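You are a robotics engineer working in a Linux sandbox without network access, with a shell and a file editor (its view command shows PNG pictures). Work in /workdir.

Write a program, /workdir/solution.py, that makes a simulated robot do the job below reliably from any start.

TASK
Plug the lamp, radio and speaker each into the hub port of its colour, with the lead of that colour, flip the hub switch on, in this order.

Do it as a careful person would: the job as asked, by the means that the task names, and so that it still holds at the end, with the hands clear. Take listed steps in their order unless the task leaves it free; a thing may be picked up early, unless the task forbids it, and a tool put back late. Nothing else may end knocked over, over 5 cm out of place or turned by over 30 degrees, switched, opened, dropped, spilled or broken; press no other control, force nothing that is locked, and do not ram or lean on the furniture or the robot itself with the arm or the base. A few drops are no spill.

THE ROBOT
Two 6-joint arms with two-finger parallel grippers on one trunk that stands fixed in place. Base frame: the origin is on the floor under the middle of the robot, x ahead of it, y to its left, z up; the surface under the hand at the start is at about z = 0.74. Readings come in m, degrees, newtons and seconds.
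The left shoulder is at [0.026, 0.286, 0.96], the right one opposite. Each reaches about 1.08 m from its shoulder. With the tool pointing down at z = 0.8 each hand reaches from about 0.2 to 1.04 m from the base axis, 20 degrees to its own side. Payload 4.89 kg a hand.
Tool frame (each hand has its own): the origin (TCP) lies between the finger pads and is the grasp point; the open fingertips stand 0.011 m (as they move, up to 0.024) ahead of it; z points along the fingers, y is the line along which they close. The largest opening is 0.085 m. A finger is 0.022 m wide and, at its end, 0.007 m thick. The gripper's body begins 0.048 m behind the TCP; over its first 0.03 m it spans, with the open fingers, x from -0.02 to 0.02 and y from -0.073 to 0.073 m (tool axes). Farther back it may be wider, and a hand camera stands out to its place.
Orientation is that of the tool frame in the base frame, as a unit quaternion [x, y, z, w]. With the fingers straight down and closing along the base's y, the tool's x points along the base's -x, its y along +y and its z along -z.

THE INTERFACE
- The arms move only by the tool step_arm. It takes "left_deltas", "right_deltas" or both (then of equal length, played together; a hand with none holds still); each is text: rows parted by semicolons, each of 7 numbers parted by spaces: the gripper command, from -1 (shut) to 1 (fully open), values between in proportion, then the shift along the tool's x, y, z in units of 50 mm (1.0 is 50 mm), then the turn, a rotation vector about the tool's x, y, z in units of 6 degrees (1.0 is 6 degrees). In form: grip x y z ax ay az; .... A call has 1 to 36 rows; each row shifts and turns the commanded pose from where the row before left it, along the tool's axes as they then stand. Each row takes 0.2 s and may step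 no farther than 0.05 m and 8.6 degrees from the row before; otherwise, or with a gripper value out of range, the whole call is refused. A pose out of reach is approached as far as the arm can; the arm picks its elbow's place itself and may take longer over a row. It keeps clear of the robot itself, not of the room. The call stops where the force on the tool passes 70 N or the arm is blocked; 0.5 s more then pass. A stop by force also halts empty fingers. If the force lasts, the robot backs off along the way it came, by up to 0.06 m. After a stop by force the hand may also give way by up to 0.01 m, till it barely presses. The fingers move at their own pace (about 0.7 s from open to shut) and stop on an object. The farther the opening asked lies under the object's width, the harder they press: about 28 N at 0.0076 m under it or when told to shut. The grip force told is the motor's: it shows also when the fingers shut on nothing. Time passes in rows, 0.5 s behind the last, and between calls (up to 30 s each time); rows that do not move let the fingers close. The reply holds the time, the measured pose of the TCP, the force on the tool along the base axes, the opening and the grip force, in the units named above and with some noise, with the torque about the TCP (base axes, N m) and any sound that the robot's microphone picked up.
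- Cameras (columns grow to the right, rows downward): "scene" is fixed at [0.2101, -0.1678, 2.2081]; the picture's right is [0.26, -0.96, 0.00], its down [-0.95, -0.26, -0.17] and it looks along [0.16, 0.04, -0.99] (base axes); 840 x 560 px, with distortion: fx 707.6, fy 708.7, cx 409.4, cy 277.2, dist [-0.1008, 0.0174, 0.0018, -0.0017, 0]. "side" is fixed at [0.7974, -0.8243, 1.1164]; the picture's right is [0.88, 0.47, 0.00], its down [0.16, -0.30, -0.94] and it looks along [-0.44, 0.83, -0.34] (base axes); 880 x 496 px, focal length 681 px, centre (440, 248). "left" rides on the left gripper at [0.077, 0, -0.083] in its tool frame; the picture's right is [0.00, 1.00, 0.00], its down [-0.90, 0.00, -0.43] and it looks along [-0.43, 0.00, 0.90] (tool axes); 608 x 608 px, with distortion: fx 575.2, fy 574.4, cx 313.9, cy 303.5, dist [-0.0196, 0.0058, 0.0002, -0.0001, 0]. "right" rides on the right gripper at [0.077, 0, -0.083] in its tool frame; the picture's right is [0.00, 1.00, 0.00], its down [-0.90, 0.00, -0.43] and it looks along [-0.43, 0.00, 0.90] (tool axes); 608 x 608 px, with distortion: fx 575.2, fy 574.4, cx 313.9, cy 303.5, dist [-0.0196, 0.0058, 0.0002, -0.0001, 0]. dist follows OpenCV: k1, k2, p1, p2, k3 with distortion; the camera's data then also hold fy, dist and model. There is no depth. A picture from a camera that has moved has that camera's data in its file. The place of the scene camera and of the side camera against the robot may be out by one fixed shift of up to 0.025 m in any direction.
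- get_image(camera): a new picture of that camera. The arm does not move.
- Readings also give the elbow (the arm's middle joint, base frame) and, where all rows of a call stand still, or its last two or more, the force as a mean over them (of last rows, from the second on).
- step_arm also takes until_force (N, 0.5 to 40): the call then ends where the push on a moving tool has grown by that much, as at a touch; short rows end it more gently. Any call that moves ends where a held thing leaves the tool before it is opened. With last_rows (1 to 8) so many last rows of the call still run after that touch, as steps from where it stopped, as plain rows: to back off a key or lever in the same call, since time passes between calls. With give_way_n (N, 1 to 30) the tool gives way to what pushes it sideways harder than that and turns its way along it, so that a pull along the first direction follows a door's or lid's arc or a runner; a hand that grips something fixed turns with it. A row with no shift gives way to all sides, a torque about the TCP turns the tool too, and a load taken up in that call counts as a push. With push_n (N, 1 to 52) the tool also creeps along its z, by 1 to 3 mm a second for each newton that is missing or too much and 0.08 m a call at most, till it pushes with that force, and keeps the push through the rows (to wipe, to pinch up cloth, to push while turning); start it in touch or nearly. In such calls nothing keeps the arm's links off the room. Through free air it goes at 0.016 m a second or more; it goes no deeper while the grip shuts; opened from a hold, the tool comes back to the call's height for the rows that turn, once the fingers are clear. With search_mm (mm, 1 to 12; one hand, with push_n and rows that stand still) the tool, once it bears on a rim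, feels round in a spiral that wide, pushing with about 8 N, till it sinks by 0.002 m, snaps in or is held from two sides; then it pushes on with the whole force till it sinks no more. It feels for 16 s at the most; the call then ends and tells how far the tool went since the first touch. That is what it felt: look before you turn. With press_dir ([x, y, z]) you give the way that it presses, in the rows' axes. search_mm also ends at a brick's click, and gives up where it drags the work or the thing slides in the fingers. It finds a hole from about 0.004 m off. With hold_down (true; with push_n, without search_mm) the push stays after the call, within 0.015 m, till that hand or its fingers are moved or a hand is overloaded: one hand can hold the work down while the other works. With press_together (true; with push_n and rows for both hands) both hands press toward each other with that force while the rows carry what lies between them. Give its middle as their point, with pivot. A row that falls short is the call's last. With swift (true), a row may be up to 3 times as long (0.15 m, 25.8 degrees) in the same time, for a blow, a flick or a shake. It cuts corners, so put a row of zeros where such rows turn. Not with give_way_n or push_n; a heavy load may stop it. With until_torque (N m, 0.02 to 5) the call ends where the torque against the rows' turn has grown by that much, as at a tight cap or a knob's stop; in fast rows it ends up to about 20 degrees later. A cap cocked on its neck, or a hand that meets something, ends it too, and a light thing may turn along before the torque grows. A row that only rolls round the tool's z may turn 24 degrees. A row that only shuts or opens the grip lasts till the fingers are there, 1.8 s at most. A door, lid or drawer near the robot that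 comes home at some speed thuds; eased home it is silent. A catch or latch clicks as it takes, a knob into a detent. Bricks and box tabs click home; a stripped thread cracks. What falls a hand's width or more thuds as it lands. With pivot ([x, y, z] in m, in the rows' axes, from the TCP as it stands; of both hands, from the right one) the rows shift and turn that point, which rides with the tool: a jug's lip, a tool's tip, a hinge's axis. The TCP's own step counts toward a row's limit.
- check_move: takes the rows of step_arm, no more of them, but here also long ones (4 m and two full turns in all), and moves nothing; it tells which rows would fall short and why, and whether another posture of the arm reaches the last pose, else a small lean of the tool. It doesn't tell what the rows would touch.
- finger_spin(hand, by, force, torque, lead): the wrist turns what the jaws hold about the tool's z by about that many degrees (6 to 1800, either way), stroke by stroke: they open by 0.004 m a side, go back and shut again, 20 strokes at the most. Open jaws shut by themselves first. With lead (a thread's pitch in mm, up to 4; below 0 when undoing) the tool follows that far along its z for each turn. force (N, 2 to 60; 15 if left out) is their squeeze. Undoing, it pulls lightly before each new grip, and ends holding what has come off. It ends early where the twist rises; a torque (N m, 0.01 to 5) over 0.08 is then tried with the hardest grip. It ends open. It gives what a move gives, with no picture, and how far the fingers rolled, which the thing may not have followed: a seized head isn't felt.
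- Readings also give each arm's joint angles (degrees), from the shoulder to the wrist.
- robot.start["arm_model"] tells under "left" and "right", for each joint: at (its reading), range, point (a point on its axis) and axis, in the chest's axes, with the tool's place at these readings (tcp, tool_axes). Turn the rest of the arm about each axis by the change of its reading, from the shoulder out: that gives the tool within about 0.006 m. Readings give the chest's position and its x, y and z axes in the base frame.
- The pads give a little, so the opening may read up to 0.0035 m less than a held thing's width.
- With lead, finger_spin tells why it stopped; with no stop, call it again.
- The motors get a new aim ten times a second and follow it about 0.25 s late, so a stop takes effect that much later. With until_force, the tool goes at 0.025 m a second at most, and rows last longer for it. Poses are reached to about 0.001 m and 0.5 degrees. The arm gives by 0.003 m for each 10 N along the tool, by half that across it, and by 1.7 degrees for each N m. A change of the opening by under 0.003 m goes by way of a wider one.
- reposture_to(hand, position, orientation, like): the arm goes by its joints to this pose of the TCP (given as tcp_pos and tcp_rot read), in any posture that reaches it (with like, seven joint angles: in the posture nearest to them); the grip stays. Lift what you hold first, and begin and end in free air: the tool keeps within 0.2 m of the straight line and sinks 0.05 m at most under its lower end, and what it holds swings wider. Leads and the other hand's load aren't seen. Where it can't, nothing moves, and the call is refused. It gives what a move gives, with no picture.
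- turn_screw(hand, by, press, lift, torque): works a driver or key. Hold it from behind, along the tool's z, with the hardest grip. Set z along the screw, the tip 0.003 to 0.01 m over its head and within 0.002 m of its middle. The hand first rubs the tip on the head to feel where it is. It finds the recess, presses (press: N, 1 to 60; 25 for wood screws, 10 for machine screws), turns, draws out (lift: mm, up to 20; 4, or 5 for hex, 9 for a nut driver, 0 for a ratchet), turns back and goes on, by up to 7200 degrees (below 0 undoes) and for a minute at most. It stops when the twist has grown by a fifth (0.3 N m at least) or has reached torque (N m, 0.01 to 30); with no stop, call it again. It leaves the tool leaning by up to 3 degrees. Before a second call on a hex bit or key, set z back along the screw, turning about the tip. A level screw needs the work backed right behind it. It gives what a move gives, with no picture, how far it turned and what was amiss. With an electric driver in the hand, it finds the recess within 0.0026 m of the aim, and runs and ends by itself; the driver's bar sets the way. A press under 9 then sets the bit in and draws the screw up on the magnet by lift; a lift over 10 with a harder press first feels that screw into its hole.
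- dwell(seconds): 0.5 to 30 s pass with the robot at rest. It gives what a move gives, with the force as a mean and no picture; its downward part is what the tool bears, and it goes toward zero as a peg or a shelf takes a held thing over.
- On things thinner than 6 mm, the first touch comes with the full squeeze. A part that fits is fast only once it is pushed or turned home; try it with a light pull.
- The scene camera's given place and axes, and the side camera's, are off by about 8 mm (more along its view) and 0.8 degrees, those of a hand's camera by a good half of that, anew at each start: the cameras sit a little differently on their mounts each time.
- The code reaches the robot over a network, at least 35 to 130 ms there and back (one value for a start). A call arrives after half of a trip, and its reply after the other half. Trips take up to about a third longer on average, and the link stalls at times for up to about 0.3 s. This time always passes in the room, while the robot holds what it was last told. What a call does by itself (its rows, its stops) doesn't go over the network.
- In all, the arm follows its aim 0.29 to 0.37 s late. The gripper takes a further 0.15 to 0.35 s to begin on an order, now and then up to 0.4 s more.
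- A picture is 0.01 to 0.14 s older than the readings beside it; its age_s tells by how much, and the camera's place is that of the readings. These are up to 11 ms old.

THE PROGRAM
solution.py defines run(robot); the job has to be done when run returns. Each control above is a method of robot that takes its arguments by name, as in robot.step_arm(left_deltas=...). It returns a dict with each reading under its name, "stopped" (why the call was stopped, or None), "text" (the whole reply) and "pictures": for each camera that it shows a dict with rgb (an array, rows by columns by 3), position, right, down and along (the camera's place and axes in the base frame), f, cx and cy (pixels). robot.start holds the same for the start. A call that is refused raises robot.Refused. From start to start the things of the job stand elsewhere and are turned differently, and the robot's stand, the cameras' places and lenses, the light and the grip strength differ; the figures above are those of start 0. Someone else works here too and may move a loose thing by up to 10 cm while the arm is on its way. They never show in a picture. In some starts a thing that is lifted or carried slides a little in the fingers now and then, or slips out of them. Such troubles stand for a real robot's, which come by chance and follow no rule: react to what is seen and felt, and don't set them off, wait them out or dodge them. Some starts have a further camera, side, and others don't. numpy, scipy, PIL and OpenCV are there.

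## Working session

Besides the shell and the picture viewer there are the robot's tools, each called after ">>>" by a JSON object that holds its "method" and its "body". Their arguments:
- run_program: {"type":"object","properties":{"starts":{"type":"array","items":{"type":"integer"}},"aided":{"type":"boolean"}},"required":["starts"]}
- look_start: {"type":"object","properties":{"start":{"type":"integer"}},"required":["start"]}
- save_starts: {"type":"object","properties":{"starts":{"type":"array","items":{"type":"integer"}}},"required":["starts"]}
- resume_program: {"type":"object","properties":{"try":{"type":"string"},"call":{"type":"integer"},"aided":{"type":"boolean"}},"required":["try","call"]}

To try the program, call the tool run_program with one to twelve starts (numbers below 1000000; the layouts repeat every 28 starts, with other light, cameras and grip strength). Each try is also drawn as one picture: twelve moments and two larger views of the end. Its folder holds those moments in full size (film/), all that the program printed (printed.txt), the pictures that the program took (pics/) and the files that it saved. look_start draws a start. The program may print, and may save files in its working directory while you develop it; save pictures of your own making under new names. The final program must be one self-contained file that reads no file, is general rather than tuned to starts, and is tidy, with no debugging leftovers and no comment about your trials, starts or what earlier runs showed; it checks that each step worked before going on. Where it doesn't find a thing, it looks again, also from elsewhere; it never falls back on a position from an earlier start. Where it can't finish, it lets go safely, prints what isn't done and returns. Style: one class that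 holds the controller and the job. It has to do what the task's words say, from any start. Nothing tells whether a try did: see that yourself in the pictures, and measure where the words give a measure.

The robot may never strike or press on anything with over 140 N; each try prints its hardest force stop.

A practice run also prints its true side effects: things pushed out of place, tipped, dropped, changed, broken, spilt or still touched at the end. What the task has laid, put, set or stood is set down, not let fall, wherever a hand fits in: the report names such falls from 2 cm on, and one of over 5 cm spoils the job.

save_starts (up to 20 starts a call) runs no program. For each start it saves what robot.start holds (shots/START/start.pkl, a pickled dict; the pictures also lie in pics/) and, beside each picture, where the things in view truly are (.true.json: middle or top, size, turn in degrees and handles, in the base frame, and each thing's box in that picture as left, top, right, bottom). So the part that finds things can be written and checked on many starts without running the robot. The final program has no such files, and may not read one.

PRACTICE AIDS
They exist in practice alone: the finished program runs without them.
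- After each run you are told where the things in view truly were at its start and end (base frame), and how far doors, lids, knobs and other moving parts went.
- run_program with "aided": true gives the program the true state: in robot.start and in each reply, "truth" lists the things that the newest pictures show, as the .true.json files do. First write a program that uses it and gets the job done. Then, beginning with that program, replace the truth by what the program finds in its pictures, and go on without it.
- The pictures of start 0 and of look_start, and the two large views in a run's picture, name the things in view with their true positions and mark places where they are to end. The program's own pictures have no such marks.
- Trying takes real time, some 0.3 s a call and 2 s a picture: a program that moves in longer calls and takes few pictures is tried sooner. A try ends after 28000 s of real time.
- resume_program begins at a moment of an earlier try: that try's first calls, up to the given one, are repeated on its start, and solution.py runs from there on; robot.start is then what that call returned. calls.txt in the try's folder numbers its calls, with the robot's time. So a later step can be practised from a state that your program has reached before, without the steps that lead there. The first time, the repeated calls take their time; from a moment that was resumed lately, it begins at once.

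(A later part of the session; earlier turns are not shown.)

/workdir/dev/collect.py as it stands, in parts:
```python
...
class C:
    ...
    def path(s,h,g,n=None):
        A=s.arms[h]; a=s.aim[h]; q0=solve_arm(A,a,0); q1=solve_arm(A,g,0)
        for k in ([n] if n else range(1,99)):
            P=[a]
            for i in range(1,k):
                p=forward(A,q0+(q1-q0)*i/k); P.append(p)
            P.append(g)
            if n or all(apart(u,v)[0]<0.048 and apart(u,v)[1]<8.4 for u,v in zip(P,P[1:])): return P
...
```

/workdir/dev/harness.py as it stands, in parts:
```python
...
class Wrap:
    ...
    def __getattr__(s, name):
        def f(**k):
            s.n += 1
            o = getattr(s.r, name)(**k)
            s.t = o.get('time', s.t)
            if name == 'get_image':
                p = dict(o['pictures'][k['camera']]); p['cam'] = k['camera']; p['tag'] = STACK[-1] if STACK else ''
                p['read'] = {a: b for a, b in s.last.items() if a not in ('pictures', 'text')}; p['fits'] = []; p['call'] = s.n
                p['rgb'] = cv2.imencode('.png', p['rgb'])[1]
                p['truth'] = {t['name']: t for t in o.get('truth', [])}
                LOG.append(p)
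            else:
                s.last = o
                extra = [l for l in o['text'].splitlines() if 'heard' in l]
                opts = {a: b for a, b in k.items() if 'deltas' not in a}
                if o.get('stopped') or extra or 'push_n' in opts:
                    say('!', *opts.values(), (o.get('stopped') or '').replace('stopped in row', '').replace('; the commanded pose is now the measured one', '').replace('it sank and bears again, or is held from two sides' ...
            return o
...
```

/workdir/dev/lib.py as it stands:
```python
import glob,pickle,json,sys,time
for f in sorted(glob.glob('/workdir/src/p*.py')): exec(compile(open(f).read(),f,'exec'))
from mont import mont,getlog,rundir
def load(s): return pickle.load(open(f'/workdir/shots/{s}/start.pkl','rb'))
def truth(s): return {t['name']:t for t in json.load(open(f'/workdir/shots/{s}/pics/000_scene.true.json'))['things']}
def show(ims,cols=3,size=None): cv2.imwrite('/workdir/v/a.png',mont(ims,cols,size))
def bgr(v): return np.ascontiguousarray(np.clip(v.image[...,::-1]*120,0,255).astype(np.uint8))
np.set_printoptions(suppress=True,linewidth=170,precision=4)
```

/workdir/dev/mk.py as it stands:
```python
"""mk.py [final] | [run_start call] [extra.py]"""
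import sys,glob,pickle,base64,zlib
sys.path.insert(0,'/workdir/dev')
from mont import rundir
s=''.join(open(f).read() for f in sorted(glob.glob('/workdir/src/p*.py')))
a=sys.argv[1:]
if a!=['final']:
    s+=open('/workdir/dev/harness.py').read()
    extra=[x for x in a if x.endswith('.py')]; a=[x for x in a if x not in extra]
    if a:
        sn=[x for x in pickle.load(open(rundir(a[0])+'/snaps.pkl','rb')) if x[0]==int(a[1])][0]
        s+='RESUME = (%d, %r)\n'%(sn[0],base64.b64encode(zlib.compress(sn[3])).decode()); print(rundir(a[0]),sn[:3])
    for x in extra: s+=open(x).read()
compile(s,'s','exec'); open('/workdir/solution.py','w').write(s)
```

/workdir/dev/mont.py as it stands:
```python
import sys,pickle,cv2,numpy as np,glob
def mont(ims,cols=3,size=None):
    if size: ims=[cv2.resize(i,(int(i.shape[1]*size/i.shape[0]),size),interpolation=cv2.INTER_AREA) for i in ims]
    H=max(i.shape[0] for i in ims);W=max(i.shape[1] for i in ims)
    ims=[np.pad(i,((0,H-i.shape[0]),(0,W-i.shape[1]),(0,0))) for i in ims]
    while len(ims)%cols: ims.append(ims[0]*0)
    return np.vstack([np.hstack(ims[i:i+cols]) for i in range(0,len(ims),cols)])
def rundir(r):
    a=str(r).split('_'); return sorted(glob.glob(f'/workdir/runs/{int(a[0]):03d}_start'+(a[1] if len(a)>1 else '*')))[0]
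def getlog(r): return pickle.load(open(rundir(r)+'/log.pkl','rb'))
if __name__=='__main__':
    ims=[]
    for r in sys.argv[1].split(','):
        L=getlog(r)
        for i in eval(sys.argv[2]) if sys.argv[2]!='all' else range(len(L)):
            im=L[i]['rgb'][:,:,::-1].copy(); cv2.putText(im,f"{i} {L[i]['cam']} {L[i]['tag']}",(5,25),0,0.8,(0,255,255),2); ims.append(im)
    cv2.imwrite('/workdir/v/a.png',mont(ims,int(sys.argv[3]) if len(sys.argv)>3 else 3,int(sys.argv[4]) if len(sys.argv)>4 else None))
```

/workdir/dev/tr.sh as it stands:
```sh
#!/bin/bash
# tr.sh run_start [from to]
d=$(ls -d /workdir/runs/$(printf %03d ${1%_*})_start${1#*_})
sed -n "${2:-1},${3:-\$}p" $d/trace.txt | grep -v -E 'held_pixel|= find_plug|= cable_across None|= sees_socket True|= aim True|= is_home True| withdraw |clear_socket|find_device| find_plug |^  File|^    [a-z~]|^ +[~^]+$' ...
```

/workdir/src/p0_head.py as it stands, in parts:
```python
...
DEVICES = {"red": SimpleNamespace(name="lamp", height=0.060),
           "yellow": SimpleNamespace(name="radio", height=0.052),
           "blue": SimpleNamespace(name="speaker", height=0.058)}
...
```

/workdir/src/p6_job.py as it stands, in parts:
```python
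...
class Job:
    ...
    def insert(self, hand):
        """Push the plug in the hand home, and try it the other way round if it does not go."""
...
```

>>> {"method": "resume_program", "body": {"try": "013_start0", "call": 17, "aided": true}}

```text
start 0: the program ran to its end; ended at 118 s after 50 calls; force stops 0; side effects: none; picture: runs/018_start0/film.png
truly, at the start (base frame, m): short red lead middle [0.514, -0.132, 0.742]; red lead usb-a plug middle [0.509, 0.063, 0.744], turned -179.0 degrees; red lead usb-c plug middle [0.518, -0.324, 0.743], turned 1.0 degrees; short yellow lead middle [0.61, -0.125, 0.742]; yellow lead usb-a plug middle [0.58, 0.069, 0.744], turned -171.0 degrees; yellow lead usb-c plug middle [0.64, -0.314, 0.743], turned 9.0 degrees; short blue lead middle [0.448, 0.008, 0.742]; blue lead usb-a plug middle [0.48, 0.201, 0.744], turned 171.0 degrees; blue lead usb-c plug middle [0.417, -0.181, 0.743], turned -9.0 degrees; hub switch middle [0.645, -0.06, 0.772], turned to -12.0 degrees (shut -12.0, open 12.0); green cell middle [0.513, -0.41, 0.761], turned -90.0 degrees; green cell middle [0.558, -0.41, 0.761], turned 90.0 degrees; green cell middle [0.603, -0.41, 0.761], turned 90.0 degrees; red lamp middle [0.636, 0.179, 0.77], turned -100.0 degrees; cell rest middle [0.58, -0.41, 0.75], turned -90.0 degrees; green cell middle [0.648, -0.41, 0.761], turned -90.0 degrees
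truly, at the end (base frame, m): short red lead middle [0.597, -0.025, 0.761]; red lead usb-a plug middle [0.645, 0.06, 0.777], turned -89.0 degrees; red lead usb-c plug middle [0.559, -0.186, 0.743], turned -9.0 degrees; short yellow lead middle [0.61, -0.125, 0.742]; yellow lead usb-a plug middle [0.58, 0.069, 0.744], turned -171.0 degrees; yellow lead usb-c plug middle [0.64, -0.314, 0.743], turned 9.0 degrees; short blue lead middle [0.448, 0.008, 0.742]; blue lead usb-a plug middle [0.48, 0.201, 0.744], turned 171.0 degrees; blue lead usb-c plug middle [0.417, -0.181, 0.743], turned -9.0 degrees; hub switch middle [0.645, -0.06, 0.772], turned to -12.0 degrees (shut -12.0, open 12.0); blue speaker middle [0.729, -0.184, 0.769], turned -81.0 degrees; yellow radio middle [0.751, -0.051, 0.766], turned -59.0 degrees; green cell middle [0.648, -0.41, 0.761], turned -90.0 degrees; green cell middle [0.603, -0.41, 0.761], turned 90.0 degrees; green cell middle [0.558, -0.41, 0.761], turned 90.0 degrees; cell rest middle [0.58, -0.41, 0.75], turned -90.0 degrees
truly, parts that move: hub switch turns from -12 (shut) to 12 (open) degrees: -12 at the start, -12 to -12 on the way, -12 at the end
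```

```bash
cd /workdir && dev/tr.sh 18_0
```

```text
 17   0.0 p0  attempt red A
 20  33.6 p1    = plug_in_view [A <507.8 69.6 743.8 z91/-0.5 x14> 0.9828 0.7399]
 22  37.6 p2   = plug_in_view [A <509.1 69.9 743.7 z91/-2.1 x79> 0.9566 0.7399]
 22  37.6 p2   = clear_grip [<508.9 81.9 764.8 z0/-90.0 x91> 0.0120]
 22  37.6 p2   pick left red A [A <509.1 69.9 743.7 z91/-2.1 x79> 0.9566 0.7399] view
 31  48.9 p3    shut left 12.3 27.4 <509.3 82.3 765.2 z64/-89.6 x91>
 31  48.9 p3   hand_over left [0.645, 0.06, 0.77]
 36  55.8 p5     truth [0.1 0.3 0.2] tilt 0
 36  55.8 p5    = measure_held None <-12.9 -0.0 21.1 z-0/0.2 x0>
 40  61.6 p5    shut right 15.6 28.0 <524.4 18.2 877.1 z89/-45.4 x90>
 44  64.2 p7     truth [ 0.3 -0.5  0.3] tilt -0
 44  64.2 p7    = measure_held None <-6.8 0.0 32.3 z0/89.7 x-0>
 45  68.7 p7   insert right
 45  68.7 p7    aim right 1
 47  76.3 p8     truth [0.2 0.1 0.3] tilt 1
 52  88.0 p8    ! 20 3  3 (right hand): sank [-1.0, -1.0, 3.0]
 53  89.3 p8    aim right -1
 55  94.7 p9     truth [ 0.  -0.1 -1. ] tilt 1
 58 101.1 p9    ! 20 3  3 (right hand): sank heard: snap [-1.0, 0.0, 1.0]
 64 112.1 p10 slot 0.99
 64 112.1 p10 slot 0.55
 64 112.1 p10 slot 0.18
 67 118.0 p11 slot 0.44
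 67 118.0 p11 real 184 s
```

```bash
cd /workdir && python3 dev/mk.py
```

```text
(no output)
```

>>> {"method": "run_program", "body": {"starts": [4,13,19,3], "aided": true}}

```text
start 4: the program ran to its end; ended at 853 s after 509 calls; force stops 0; side effects: ch lamp tipped; picture: runs/019_start4/film.png
truly, at the start (base frame, m): short red lead middle [0.673, 0.044, 0.743]; red lead usb-a plug middle [0.724, 0.232, 0.744], turned 165.0 degrees; red lead usb-c plug middle [0.623, -0.141, 0.743], turned -12.0 degrees; short yellow lead middle [0.664, 0.026, 0.744]; yellow lead usb-a plug middle [0.653, 0.22, 0.744], turned -175.0 degrees; yellow lead usb-c plug middle [0.698, -0.162, 0.743], turned 11.0 degrees; short blue lead middle [0.666, -0.033, 0.742]; blue lead usb-a plug middle [0.702, 0.152, 0.747], turned -175.0 degrees; blue lead usb-c plug middle [0.619, -0.217, 0.743], turned -12.0 degrees; hub switch middle [0.745, -0.01, 0.772], turned to -12.0 degrees (shut -12.0, open 12.0); green cell middle [0.613, -0.36, 0.761], turned -90.0 degrees; green cell middle [0.658, -0.36, 0.761], turned 90.0 degrees; red lamp middle [0.831, 0.113, 0.77], turned -97.0 degrees; green cell middle [0.703, -0.36, 0.761], turned 90.0 degrees; cell rest middle [0.68, -0.36, 0.75], turned -90.0 degrees; green cell middle [0.748, -0.36, 0.761], turned -90.0 degrees
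truly, at the end (base frame, m): short red lead middle [0.71, 0.053, 0.779]; red lead usb-a plug middle [0.745, 0.109, 0.778], turned -90.0 degrees; red lead usb-c plug middle [0.775, 0.116, 0.801], turned -90.0 degrees; short yellow lead middle [0.755, 0.004, 0.794]; yellow lead usb-a plug middle [0.745, 0.07, 0.777], turned -91.0 degrees; yellow lead usb-c plug middle [0.837, -0.065, 0.8], turned -97.0 degrees; short blue lead middle [0.802, -0.086, 0.807]; blue lead usb-a plug middle [0.745, 0.03, 0.777], turned -90.0 degrees; blue lead usb-c plug middle [0.839, -0.179, 0.806], turned -91.0 degrees; hub switch middle [0.745, -0.01, 0.772], turned to -12.0 degrees (shut -12.0, open 12.0); green cell middle [0.613, -0.36, 0.761], turned -90.0 degrees; green cell middle [0.658, -0.36, 0.761], turned 90.0 degrees; cell rest middle [0.68, -0.36, 0.75], turned -90.0 degrees; battery case middle [0.645, -0.57, 0.751], turned -90.0 degrees; green cell middle [0.703, -0.36, 0.761], turned 90.0 degrees; green cell middle [0.748, -0.36, 0.761], turned -90.0 degrees
truly, parts that move: hub switch turns from -12 (shut) to 12 (open) degrees: -12 at the start, -12 to -12 on the way, -12 at the end
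blue USB-A plug: the plug did not go in
the red USB-C plug has come out
red USB-C plug: the lamp's socket was not found
red USB-C plug: the lamp's socket was not found
red USB-C plug: the lamp's socket was not found
red USB-C plug: the lamp's socket was not found
red USB-C plug: the lamp's socket was not found
red USB-C plug: the lamp's socket was not found
red USB-C plug: the lamp's socket was not found
giving up: the red USB-C plug could not be plugged in
not done: the red lead is not plugged into the lamp
not done: the hub is not switched on

start 13: the program ran to its end; ended at 576 s after 356 calls; force stops 0; side effects: none; picture: runs/019_start13/film.png
truly, at the start (base frame, m): short red lead middle [0.628, -0.037, 0.743]; red lead usb-a plug middle [0.59, 0.151, 0.744], turned -168.0 degrees; red lead usb-c plug middle [0.705, -0.209, 0.743], turned 28.0 degrees; short yellow lead middle [0.686, -0.003, 0.742]; yellow lead usb-a plug middle [0.741, 0.184, 0.744], turned 163.0 degrees; yellow lead usb-c plug middle [0.625, -0.186, 0.743], turned -19.0 degrees; short blue lead middle [0.481, -0.021, 0.742]; blue lead usb-a plug middle [0.434, 0.169, 0.744], turned -166.0 degrees; blue lead usb-c plug middle [0.526, -0.207, 0.743], turned 14.0 degrees; hub switch middle [0.645, 0.04, 0.772], turned to -12.0 degrees (shut -12.0, open 12.0); red lamp middle [0.634, 0.269, 0.77], turned -98.0 degrees; green cell middle [0.513, -0.31, 0.761], turned -90.0 degrees; green cell middle [0.558, -0.31, 0.761], turned 90.0 degrees; green cell middle [0.603, -0.31, 0.761], turned 90.0 degrees; cell rest middle [0.58, -0.31, 0.75], turned -90.0 degrees; green cell middle [0.648, -0.31, 0.761], turned -90.0 degrees
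truly, at the end (base frame, m): short red lead middle [0.626, 0.191, 0.783]; red lead usb-a plug middle [0.645, 0.16, 0.777], turned -91.0 degrees; red lead usb-c plug middle [0.637, 0.269, 0.807], turned -97.0 degrees; short yellow lead middle [0.666, 0.05, 0.787]; yellow lead usb-a plug middle [0.645, 0.12, 0.777], turned -90.0 degrees; yellow lead usb-c plug middle [0.754, 0.031, 0.8], turned 118.0 degrees; short blue lead middle [0.691, -0.026, 0.796]; blue lead usb-a plug middle [0.645, 0.08, 0.777], turned -90.0 degrees; blue lead usb-c plug middle [0.724, -0.098, 0.806], turned 85.0 degrees; hub switch middle [0.645, 0.04, 0.772], turned to -12.0 degrees (shut -12.0, open 12.0); green cell middle [0.513, -0.31, 0.761], turned -90.0 degrees; green cell middle [0.558, -0.31, 0.761], turned 90.0 degrees; battery case middle [0.545, -0.52, 0.751], turned -90.0 degrees; green cell middle [0.603, -0.31, 0.761], turned 90.0 degrees; cell rest middle [0.58, -0.31, 0.75], turned -90.0 degrees; red lamp middle [0.634, 0.269, 0.77], turned -98.0 degrees
truly, parts that move: hub switch turns from -12 (shut) to 12 (open) degrees: -12 at the start, -12 to -12 on the way, -12 at the end
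the yellow USB-C plug has come out
yellow USB-C plug: the radio's socket was not found
yellow USB-C plug: the radio's socket was not found
yellow USB-C plug: the radio's socket was not found
yellow USB-C plug: the radio's socket was not found
yellow USB-C plug: the radio's socket was not found
yellow USB-C plug: the radio's socket was not found
yellow USB-C plug: the radio's socket was not found
giving up: the yellow USB-C plug could not be plugged in
not done: the yellow lead is not plugged into the radio
not done: the hub is not switched on

start 19: the program ran to its end; ended at 264 s after 144 calls; force stops 0; side effects: none; picture: runs/019_start19/film.png
truly, at the start (base frame, m): short red lead middle [0.697, 0.152, 0.742]; red lead usb-a plug middle [0.722, 0.344, 0.744], turned 173.0 degrees; red lead usb-c plug middle [0.627, -0.015, 0.743], turned -47.0 degrees; short yellow lead middle [0.702, 0.053, 0.742]; yellow lead usb-a plug middle [0.718, 0.248, 0.744], turned 175.0 degrees; yellow lead usb-c plug middle [0.685, -0.138, 0.743], turned -5.0 degrees; short blue lead middle [0.545, 0.098, 0.742]; blue lead usb-a plug middle [0.484, 0.284, 0.744], turned -162.0 degrees; blue lead usb-c plug middle [0.604, -0.085, 0.743], turned 18.0 degrees; hub switch middle [0.745, 0.09, 0.772], turned to -12.0 degrees (shut -12.0, open 12.0); green cell middle [0.613, -0.26, 0.761], turned -90.0 degrees; green cell middle [0.658, -0.26, 0.761], turned 90.0 degrees; green cell middle [0.703, -0.26, 0.761], turned 90.0 degrees; cell rest middle [0.68, -0.26, 0.75], turned -90.0 degrees; red lamp middle [0.825, 0.297, 0.77], turned -94.0 degrees; green cell middle [0.748, -0.26, 0.761], turned -90.0 degrees
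truly, at the end (base frame, m): short red lead middle [0.783, 0.236, 0.789]; red lead usb-a plug middle [0.745, 0.21, 0.777], turned -89.0 degrees; red lead usb-c plug middle [0.828, 0.296, 0.808], turned -94.0 degrees; short yellow lead middle [0.705, 0.053, 0.742]; yellow lead usb-a plug middle [0.717, 0.248, 0.744], turned -179.0 degrees; yellow lead usb-c plug middle [0.685, -0.138, 0.743], turned -5.0 degrees; short blue lead middle [0.545, 0.098, 0.742]; blue lead usb-a plug middle [0.484, 0.284, 0.744], turned -162.0 degrees; blue lead usb-c plug middle [0.604, -0.085, 0.743], turned 18.0 degrees; hub switch middle [0.745, 0.09, 0.772], turned to -12.0 degrees (shut -12.0, open 12.0); battery case middle [0.645, -0.47, 0.751], turned -90.0 degrees; green cell middle [0.613, -0.26, 0.761], turned -90.0 degrees; green cell middle [0.658, -0.26, 0.761], turned 90.0 degrees; cell rest middle [0.68, -0.26, 0.75], turned -90.0 degrees; green cell middle [0.703, -0.26, 0.761], turned 90.0 degrees
truly, parts that move: hub switch turns from -12 (shut) to 12 (open) degrees: -12 at the start, -12 to -12 on the way, -12 at the end
yellow USB-A plug: the lead cannot be taken hold of
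yellow USB-A plug: the lead cannot be taken hold of
yellow USB-A plug: the lead cannot be taken hold of
yellow USB-A plug: the lead cannot be taken hold of
yellow USB-A plug: the lead cannot be taken hold of
yellow USB-A plug: the lead cannot be taken hold of
yellow USB-A plug: the lead cannot be taken hold of
giving up: the yellow USB-A plug could not be plugged in
not done: the yellow lead is not plugged into the hub
not done: the yellow lead is not plugged into the radio
not done: the blue lead is not plugged into the hub
not done: the blue lead is not plugged into the speaker
not done: the hub is not switched on

start 3: the program ran to its end; ended at 253 s after 147 calls; force stops 0; side effects: none; picture: runs/019_start3/film.png
truly, at the start (base frame, m): short red lead middle [0.559, -0.135, 0.742]; red lead usb-a plug middle [0.596, 0.057, 0.744], turned 171.0 degrees; red lead usb-c plug middle [0.525, -0.324, 0.743], turned -10.0 degrees; short yellow lead middle [0.582, -0.029, 0.742]; yellow lead usb-a plug middle [0.573, 0.167, 0.744], turned -177.0 degrees; yellow lead usb-c plug middle [0.59, -0.22, 0.743], turned 3.0 degrees; short blue lead middle [0.496, 0.002, 0.742]; blue lead usb-a plug middle [0.532, 0.194, 0.744], turned 169.0 degrees; blue lead usb-c plug middle [0.461, -0.187, 0.743], turned -11.0 degrees; hub switch middle [0.645, -0.06, 0.772], turned to -12.0 degrees (shut -12.0, open 12.0); red lamp middle [0.708, 0.133, 0.77], turned -96.0 degrees; green cell middle [0.558, -0.41, 0.761], turned 90.0 degrees; green cell middle [0.603, -0.41, 0.761], turned 90.0 degrees; green cell middle [0.513, -0.41, 0.761], turned -90.0 degrees; green cell middle [0.648, -0.41, 0.761], turned -90.0 degrees; cell rest middle [0.58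, -0.41, 0.75], turned -90.0 degrees
truly, at the end (base frame, m): short red lead middle [0.401, -0.062, 0.746]; red lead usb-a plug middle [0.374, 0.081, 0.749], turned -163.0 degrees; red lead usb-c plug middle [0.488, -0.205, 0.744], turned 22.0 degrees; short yellow lead middle [0.437, -0.04, 0.744]; yellow lead usb-a plug middle [0.495, 0.099, 0.744], turned 112.0 degrees; yellow lead usb-c plug middle [0.532, -0.176, 0.743], turned 58.0 degrees; short blue lead middle [0.493, 0.002, 0.742]; blue lead usb-a plug middle [0.531, 0.193, 0.744], turned 167.0 degrees; blue lead usb-c plug middle [0.461, -0.187, 0.743], turned -11.0 degrees; hub switch middle [0.645, -0.06, 0.772], turned to -12.0 degrees (shut -12.0, open 12.0); green cell middle [0.513, -0.41, 0.761], turned -90.0 degrees; green cell middle [0.558, -0.41, 0.761], turned 90.0 degrees; green cell middle [0.603, -0.41, 0.761], turned 90.0 degrees; cell rest middle [0.58, -0.41, 0.75], turned -90.0 degrees; green cell middle [0.648, -0.41, 0.761], turned -90.0 degrees; battery case middle [0.545, -0.62, 0.751], turned -90.0 degrees
truly, parts that move: hub switch turns from -12 (shut) to 12 (open) degrees: -12 at the start, -12 to -12 on the way, -12 at the end
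red USB-A plug: the fingers did not shut on it
giving up: the red USB-A plug could not be plugged in
not done: the red lead is not plugged into the hub
not done: the red lead is not plugged into the lamp
not done: the yellow lead is not plugged into the hub
not done: the yellow lead is not plugged into the radio
not done: the blue lead is not plugged into the hub
not done: the blue lead is not plugged into the speaker
not done: the hub is not switched on
```

```bash
cd /workdir && cat > dev/tr.sh <<'E'
#!/bin/bash
# tr.sh run_start [from to]  (lines whose call number lies between from and to)
d=$(ls -d /workdir/runs/$(printf %03d ${1%_*})_start${1#*_})
awk -v a=${2:-0} -v b=${3:-9999} '($1+0>=a && $1+0<=b) || $1+0==0' $d/trace.txt | grep -v -E "held_pixel|= find_plug|find_device|cable_across None|= sees_socket True|= aim |= is_home True| withdraw |= clear_grip \[| insert | hand_over |measure_held|calibrate|^  File|^    [a-z~]|^ +[~^]+$|${X:-zzz}" | sed -e 's/the force on the tool changed by as much as was asked.*got/touch/; s/ 0\.7[0-9]*\]/]/; s/ view//; s/  */ /g; s/= plug_in_view/piv/; s/\(pick [a-z]*\).*/\1/; s/\(shut [a-z]* [0-9.]*\) .*/\1/; s/ [0-9] ([a-z]* hand)://' | cut -c1-130
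E
X='truth' dev/tr.sh 19_4 0 300
```

```text
 17 30.0 p8 calib <745.0 69.9 770.1 z0/90.0 x-0> 0.37 8
 17 30.0 p8 attempt red A
 20 37.6 p9 piv [A <725.7 235.1 744.0 z75/-0.3 x160> 0.9841]
 22 42.2 p10 piv [A <725.8 238.2 744.1 z75/-0.0 x-15> 0.9923]
 22 42.2 p10 pick left
 31 53.5 p11 shut left 11.9
 42 68.2 p13 shut right 15.7
 47 75.5 p15 aim right -1
 53 86.7 p16 ! 20 3 sank heard: snap [-0.0, 1.0, 1.0]
 56 91.5 p16 attempt red C
 58 93.7 p17 piv [C <631.7 -147.5 745.5 z-110/0.3 x-20> 0.9649]
 60 97.5 p18 piv [C <630.7 -144.5 745.1 z-110/-1.9 x-20> 0.9656]
 60 97.5 p18 = clear_grip None
 60 97.5 p18 relay red C [0.633, -0.137,] <630.7 -144.5 745.1 z-110/-1.9 x-20>
 68 108.8 p18 shut right 5.7
 68 108.8 p18 set_down right
 74 118.1 p18 attempt red C
 76 120.3 p19 piv [C <594.9 -21.4 743.0 z-136/-0.2 x-48> 0.9589]
 78 123.6 p20 piv [C <594.3 -19.4 745.5 z-135/-0.5 x-45> 0.9638]
 78 123.6 p20 pick right
 87 135.8 p21 shut right 6.1
 96 150.7 p23 shut left 6.1
101 159.2 p25 aim left 1
108 174.0 p26 ! 20 3 sank heard: snap [-0.0, 1.0, 2.0]
112 179.2 p27 attempt yellow A
114 182.6 p28 piv [A <653.0 222.3 744.0 z103/-0.4 x-175> 0.9738]
116 186.3 p29 piv [A <653.3 224.7 744.2 z103/1.4 x-90> 0.9845]
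116 186.3 p29 pick left
123 195.8 p30 shut left 11.8
134 210.6 p32 shut right 15.7
139 218.0 p34 aim right -1
141 221.7 p35 = cable_across [0.45, -0.893, 0.0]
141 221.7 p35 sweep right -1 [0.45, -0.893, 0.0]
144 227.2 p36 = cable_across [-0.434, 0.901, -0.0]
144 227.2 p36 sweep right -1 [-0.434, 0.901, -0.0]
147 232.8 p37 = cable_across [-0.46, 0.888, -0.0]
150 239.3 p37 ! 20 3 sank heard: snap [-0.0, 2.0, 1.0]
153 244.3 p37 attempt yellow C
155 246.6 p38 piv [C <713.7 -171.0 743.1 z-91/-0.0 x180> 0.9930]
158 255.0 p39 piv [C <712.8 -169.0 742.9 z-90/-0.7 x-155> 0.9830]
158 255.0 p39 pick left
165 265.4 p40 shut left 8.8
174 281.7 p42 shut right 12.0
179 288.9 p44 aim right -1
184 303.2 p45 ! 20 3 sank heard: snap [0.0, -2.0, 2.0]
188 308.4 p46 attempt blue A
190 314.1 p47 piv [A <686.2 152.5 744.0 z119/-0.1 x-153> 0.9932]
192 317.7 p48 piv [A <687.0 155.4 743.8 z119/-0.4 x124> 0.9748]
192 317.7 p48 pick left
198 327.2 p49 shut left 12.0
209 342.4 p51 shut right 14.7
210 343.3 p51 ! the held thing left the tool [1.0, -0.0, -1.0]
214 349.0 p53 aim right -1
221 358.6 p54 ! 20 3 the held thing left the tool [-1.0, 2.0, 3.0]
222 359.9 p54 aim right 1
234 410.1 p58 ! 20 3 the held thing left the tool [-1.0, 0.0, 2.0]
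235 411.4 p58 recover
239 421.2 p58 attempt blue A
241 423.8 p59 piv None
243 427.0 p60 piv None
245 429.6 p61 piv [A <756.5 1.4 774.0 z-87/0.2 x160> 0.7580]
247 433.6 p62 piv None
249 437.0 p63 piv None
251 440.1 p64 piv None
253 443.0 p65 piv None
255 447.0 p66 piv None
255 447.0 p66 relay blue A [0.756, 0.01,] None
263 462.1 p66 shut right 1.6
263 462.1 p66 set_down right
269 472.8 p66 attempt blue A
271 476.5 p67 piv None
273 478.6 p68 piv None
275 481.4 p69 piv None
277 485.2 p70 piv None
279 487.9 p71 piv None
281 491.5 p72 piv None
283 494.1 p73 piv None
285 498.4 p74 piv [A <708.3 -11.0 744.1 z-18/0.6 x89> 0.9292]
285 498.4 p74 = clear_grip None
285 498.4 p74 relay blue A [0.7, -0.008,] <708.3 -11.0 744.1 z-18/0.6 x89>
293 513.7 p74 shut right 2.2
293 513.7 p74 set_down right
299 523.3 p74 attempt blue A
```

```bash
cd /workdir && dev/tr.sh 19_4 196 235 | grep -E 'truth|shut|!'; X='truth' dev/tr.sh 19_4 300 410; python3 dev/see.py 19_4:34:38,48:60 4 400
```

```text
198 327.2 p49 shut left 12.0
203 334.6 p51 truth [ 0.8 0.5 -0.2] tilt -0
209 342.4 p51 shut right 14.7
210 343.3 p51 ! the held thing left the tool [1.0, -0.0, -1.0]
213 344.2 p53 truth [ 0.7 -0.2 0.5] tilt -0
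216 352.5 p54 truth [ 0.7 0.2 -0. ] tilt -0
221 358.6 p54 ! 20 3 the held thing left the tool [-1.0, 2.0, 3.0]
224 365.5 p55 truth [-1. -0.8 5.1] tilt 6
228 377.2 p57 truth [-1.1 -1.4 5.2] tilt 5
231 391.1 p58 truth [ 0.1 -0.5 -0.2] tilt 5
234 410.1 p58 ! 20 3 the held thing left the tool [-1.0, 0.0, 2.0]
302 529.6 p75 piv [A <704.8 -16.5 744.2 z-26/0.2 x70> 0.9866]
305 537.9 p76 piv [A <705.7 -12.9 744.1 z-27/-0.3 x-97> 0.9255]
305 537.9 p76 = clear_grip None
305 537.9 p76 relay blue A [0.698, -0.009,] <705.7 -12.9 744.1 z-27/-0.3 x-97>
314 556.5 p76 shut right 1.9
314 556.5 p76 set_down right
320 567.0 p76 attempt blue A
323 573.0 p77 piv [A <639.6 -43.4 744.0 z21/-0.1 x-65> 0.9907]
325 578.6 p78 piv [A <641.1 -39.3 744.0 z21/-0.6 x48> 0.9964]
325 578.6 p78 pick left
334 590.2 p79 shut left 12.1
345 606.0 p81 shut right 16.3
350 613.1 p83 aim right -1
355 623.3 p84 ! 20 3 sank heard: snap [2.0, -0.0, 1.0]
358 628.0 p84 attempt blue C
360 630.0 p85 piv [C <727.5 -185.0 745.4 z-14/0.2 x76> 0.9657]
363 640.4 p86 piv [C <726.5 -182.2 745.4 z-13/-0.2 x77> 0.9612]
363 640.4 p86 pick left
372 652.8 p87 shut left 6.1
382 670.5 p89 shut right 5.9
387 679.5 p91 aim right -1
394 702.7 p92 ! 20 3 sank heard: snap [-0.0, 0.0, 4.0]
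398 707.9 p93 check_plugs
400 711.3 p94 slot 1.20
400 711.3 p94 slot 1.08
400 711.3 p94 slot 0.95
403 717.9 p95 slot 1.02
403 717.9 p95 attempt red C
```

View /workdir/v/a.png

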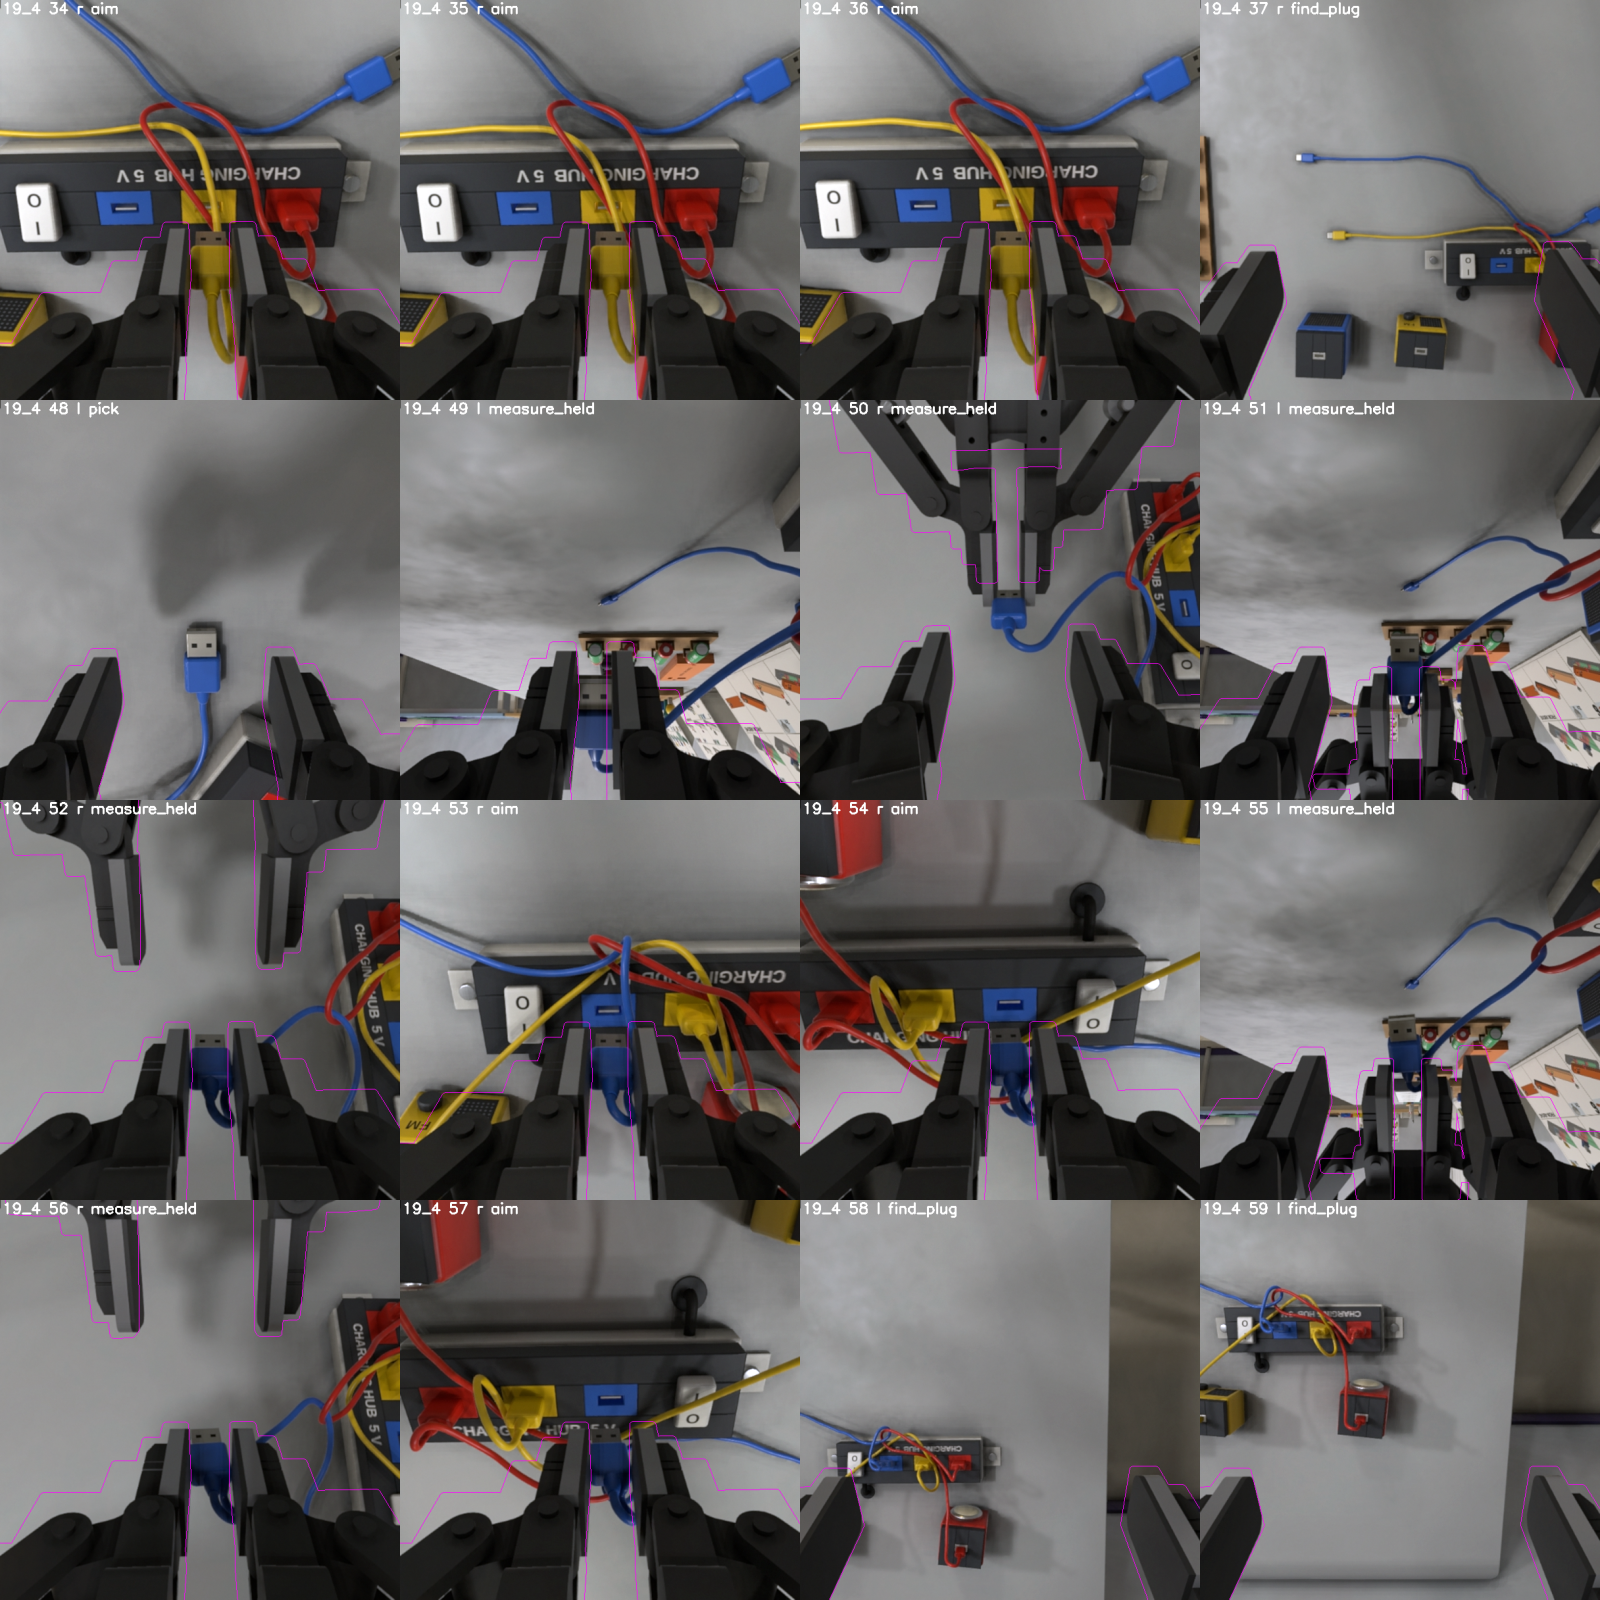

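```bash
cd /workdir && cat > dev/lay.py <<'E'
from lib import *
ims=[]
S=620
for s in range(28):
    T=truth(s); sw=T.get('hub switch'); 
    st=load(s)['pictures']
    hub=np.array(sw['centre'])+[0,0.08,0] if sw else None
    im=np.full((300,420,3),200,np.uint8)
    def P(p): return (int(160-(p[1]-hub[1])*S),int(95-(p[0]-hub[0])*S))
    cv2.rectangle(im,P(hub+[0.025,0.064,0]),P(hub+[-0.025,-0.104,0]),(60,60,60),-1)
    cv2.line(im,P(hub+[0.2,0.22,0]),P(hub+[-0.4,0.22,0]),(0,0,0),1); cv2.line(im,P(hub+[0.02,-0.39,0]),P(hub+[-0.155,-0.39,0]),(0,90,150),2)
    for c,col in (('red',(0,0,220)),('yellow',(0,190,230)),('blue',(220,60,0))):
        t=T.get(f'short {c} lead')
        if t:
            pts=t['corners']; cv2.polylines(im,[np.array([P(p) for p in pts])],False,col,2)
        for k in 'ac':
            t=T.get(f'{c} lead usb-{k} plug')
            if t: cv2.circle(im,P(t['centre']),5 if k=='a' else 3,col,-1)
        t=T.get(f'{c} {DEVICES[c].name}')
        if t: cv2.rectangle(im,P(np.add(t['centre'],[0.027,0.027,0])),P(np.add(t['centre'],[-0.027,-0.027,0])),col,2)
    cv2.putText(im,'%d %.2f %.2f'%(s,hub[0],hub[1]),(250,290),0,0.6,(0,0,0),2); im[-1]=0; im[:,-1]=0; ims.append(im)
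show(ims,5,270)
E
cd dev && python3 lay.py; cd ..; X='truth' dev/tr.sh 19_3 | cut -c1-100; python3 - <<'E'
import sys; sys.path.insert(0,'/workdir/dev')
from lib import *
L=getlog('19_4'); print([(i,L[i]['read']['right_gripper_width'],L[i]['read']['right_finger_force']) for i in range(51,58)])
E
```

```text
 17 29.6 p8 calib <644.9 20.2 770.0 z0/90.0 x-0> 0.35 8
 17 29.6 p8 attempt red A
 20 36.5 p9 piv [A <597.9 64.6 744.0 z81/-0.2 x168> 0.9746]
 22 41.0 p10 piv [A <597.5 63.6 744.0 z80/-0.5 x152> 0.9727]
 22 41.0 p10 = clear_grip None
 22 41.0 p10 relay red A [0.596, 0.055,] <597.5 63.6 744.0 z80/-0.5 x152>
 30 52.4 p10 shut left 2.3
 30 52.4 p10 set_down left
 36 62.8 p10 attempt red A
 38 66.4 p11 piv [A <547.3 -20.9 743.9 z79/-0.7 x155> 0.9838]
 40 71.0 p12 piv [A <546.7 -22.1 744.1 z78/-0.5 x153> 0.9293]
 40 71.0 p12 = clear_grip None
 40 71.0 p12 relay red A [0.545, -0.031,] <546.7 -22.1 744.1 z78/-0.5 x153>
 46 84.7 p12 shut right 2.2
 46 84.7 p12 set_down right
 52 96.0 p12 attempt red A
 55 101.5 p13 piv [A <438.8 -18.7 743.9 z99/-0.3 x42> 0.9870]
 57 105.0 p14 piv [A <438.2 -19.6 744.2 z101/0.6 x-150> 0.9728]
 57 105.0 p14 = clear_grip None
 57 105.0 p14 relay red A [0.44, -0.028,] <438.2 -19.6 744.2 z101/0.6 x-150>
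 66 120.1 p14 shut right 15.5
 66 120.1 p14 set_down right
 72 128.9 p14 attempt red A
 75 135.3 p15 piv [A <390.3 -18.7 747.5 z109/-1.2 x-161> 0.8188]
 77 138.8 p16 piv None
 79 141.3 p17 piv [A <388.2 -19.3 744.0 z113/-0.2 x41> 0.9831]
 81 144.9 p18 piv [A <387.5 -20.1 744.1 z113/-0.2 x-162> 0.9619]
 81 144.9 p18 = clear_grip None
 81 144.9 p18 relay red A [0.391, -0.028,] <387.5 -20.1 744.1 z113/-0.2 x-162>
 87 157.4 p18 shut right 15.4
 87 157.4 p18 set_down right
 93 166.3 p18 attempt red A
 96 172.2 p19 piv None
 98 174.7 p20 piv None
100 177.2 p21 piv [A <374.7 69.3 744.0 z108/-0.2 x163> 0.9827]
102 180.5 p22 piv [A <373.0 68.9 743.8 z108/-0.6 x172> 0.9412]
102 180.5 p22 = clear_grip None
102 180.5 p22 relay red A [0.376, 0.06,] <373.0 68.9 743.8 z108/-0.6 x172>
107 189.5 p22 shut left 15.4
107 189.5 p22 set_down left
113 198.4 p22 attempt red A
115 201.4 p23 piv [A <435.3 43.9 744.0 z88/-0.4 x3> 0.9740]
117 205.4 p24 piv [A <434.6 43.3 744.1 z89/-1.3 x146> 0.9520]
117 205.4 p24 = clear_grip None
117 205.4 p24 relay red A [0.435, 0.034,] <434.6 43.3 744.1 z89/-1.3 x146>
125 215.9 p24 shut left 1.3
125 215.9 p24 set_down left
131 226.0 p24 attempt red A
133 228.8 p25 piv [A <375.7 89.2 743.9 z104/-0.8 x76> 0.9660]
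135 232.7 p26 piv [A <376.3 88.8 743.7 z106/-0.4 x32> 0.9678]
135 232.7 p26 pick left
141 241.7 p27 shut left 4.2
141 241.7 p27 X pick the
141 241.7 p27 recover
144 248.1 p27 recover
147 253.3 p27 real 411 s
[(51, 0.0154, 26.1), (52, 0.0154, 26.1), (53, 0.0154, 25.3), (54, 0.0158, 25.5), (55, 0.0158, 26.0), (56, 0.0158, 26.0), (57, 0.0158, 26.0)]
```

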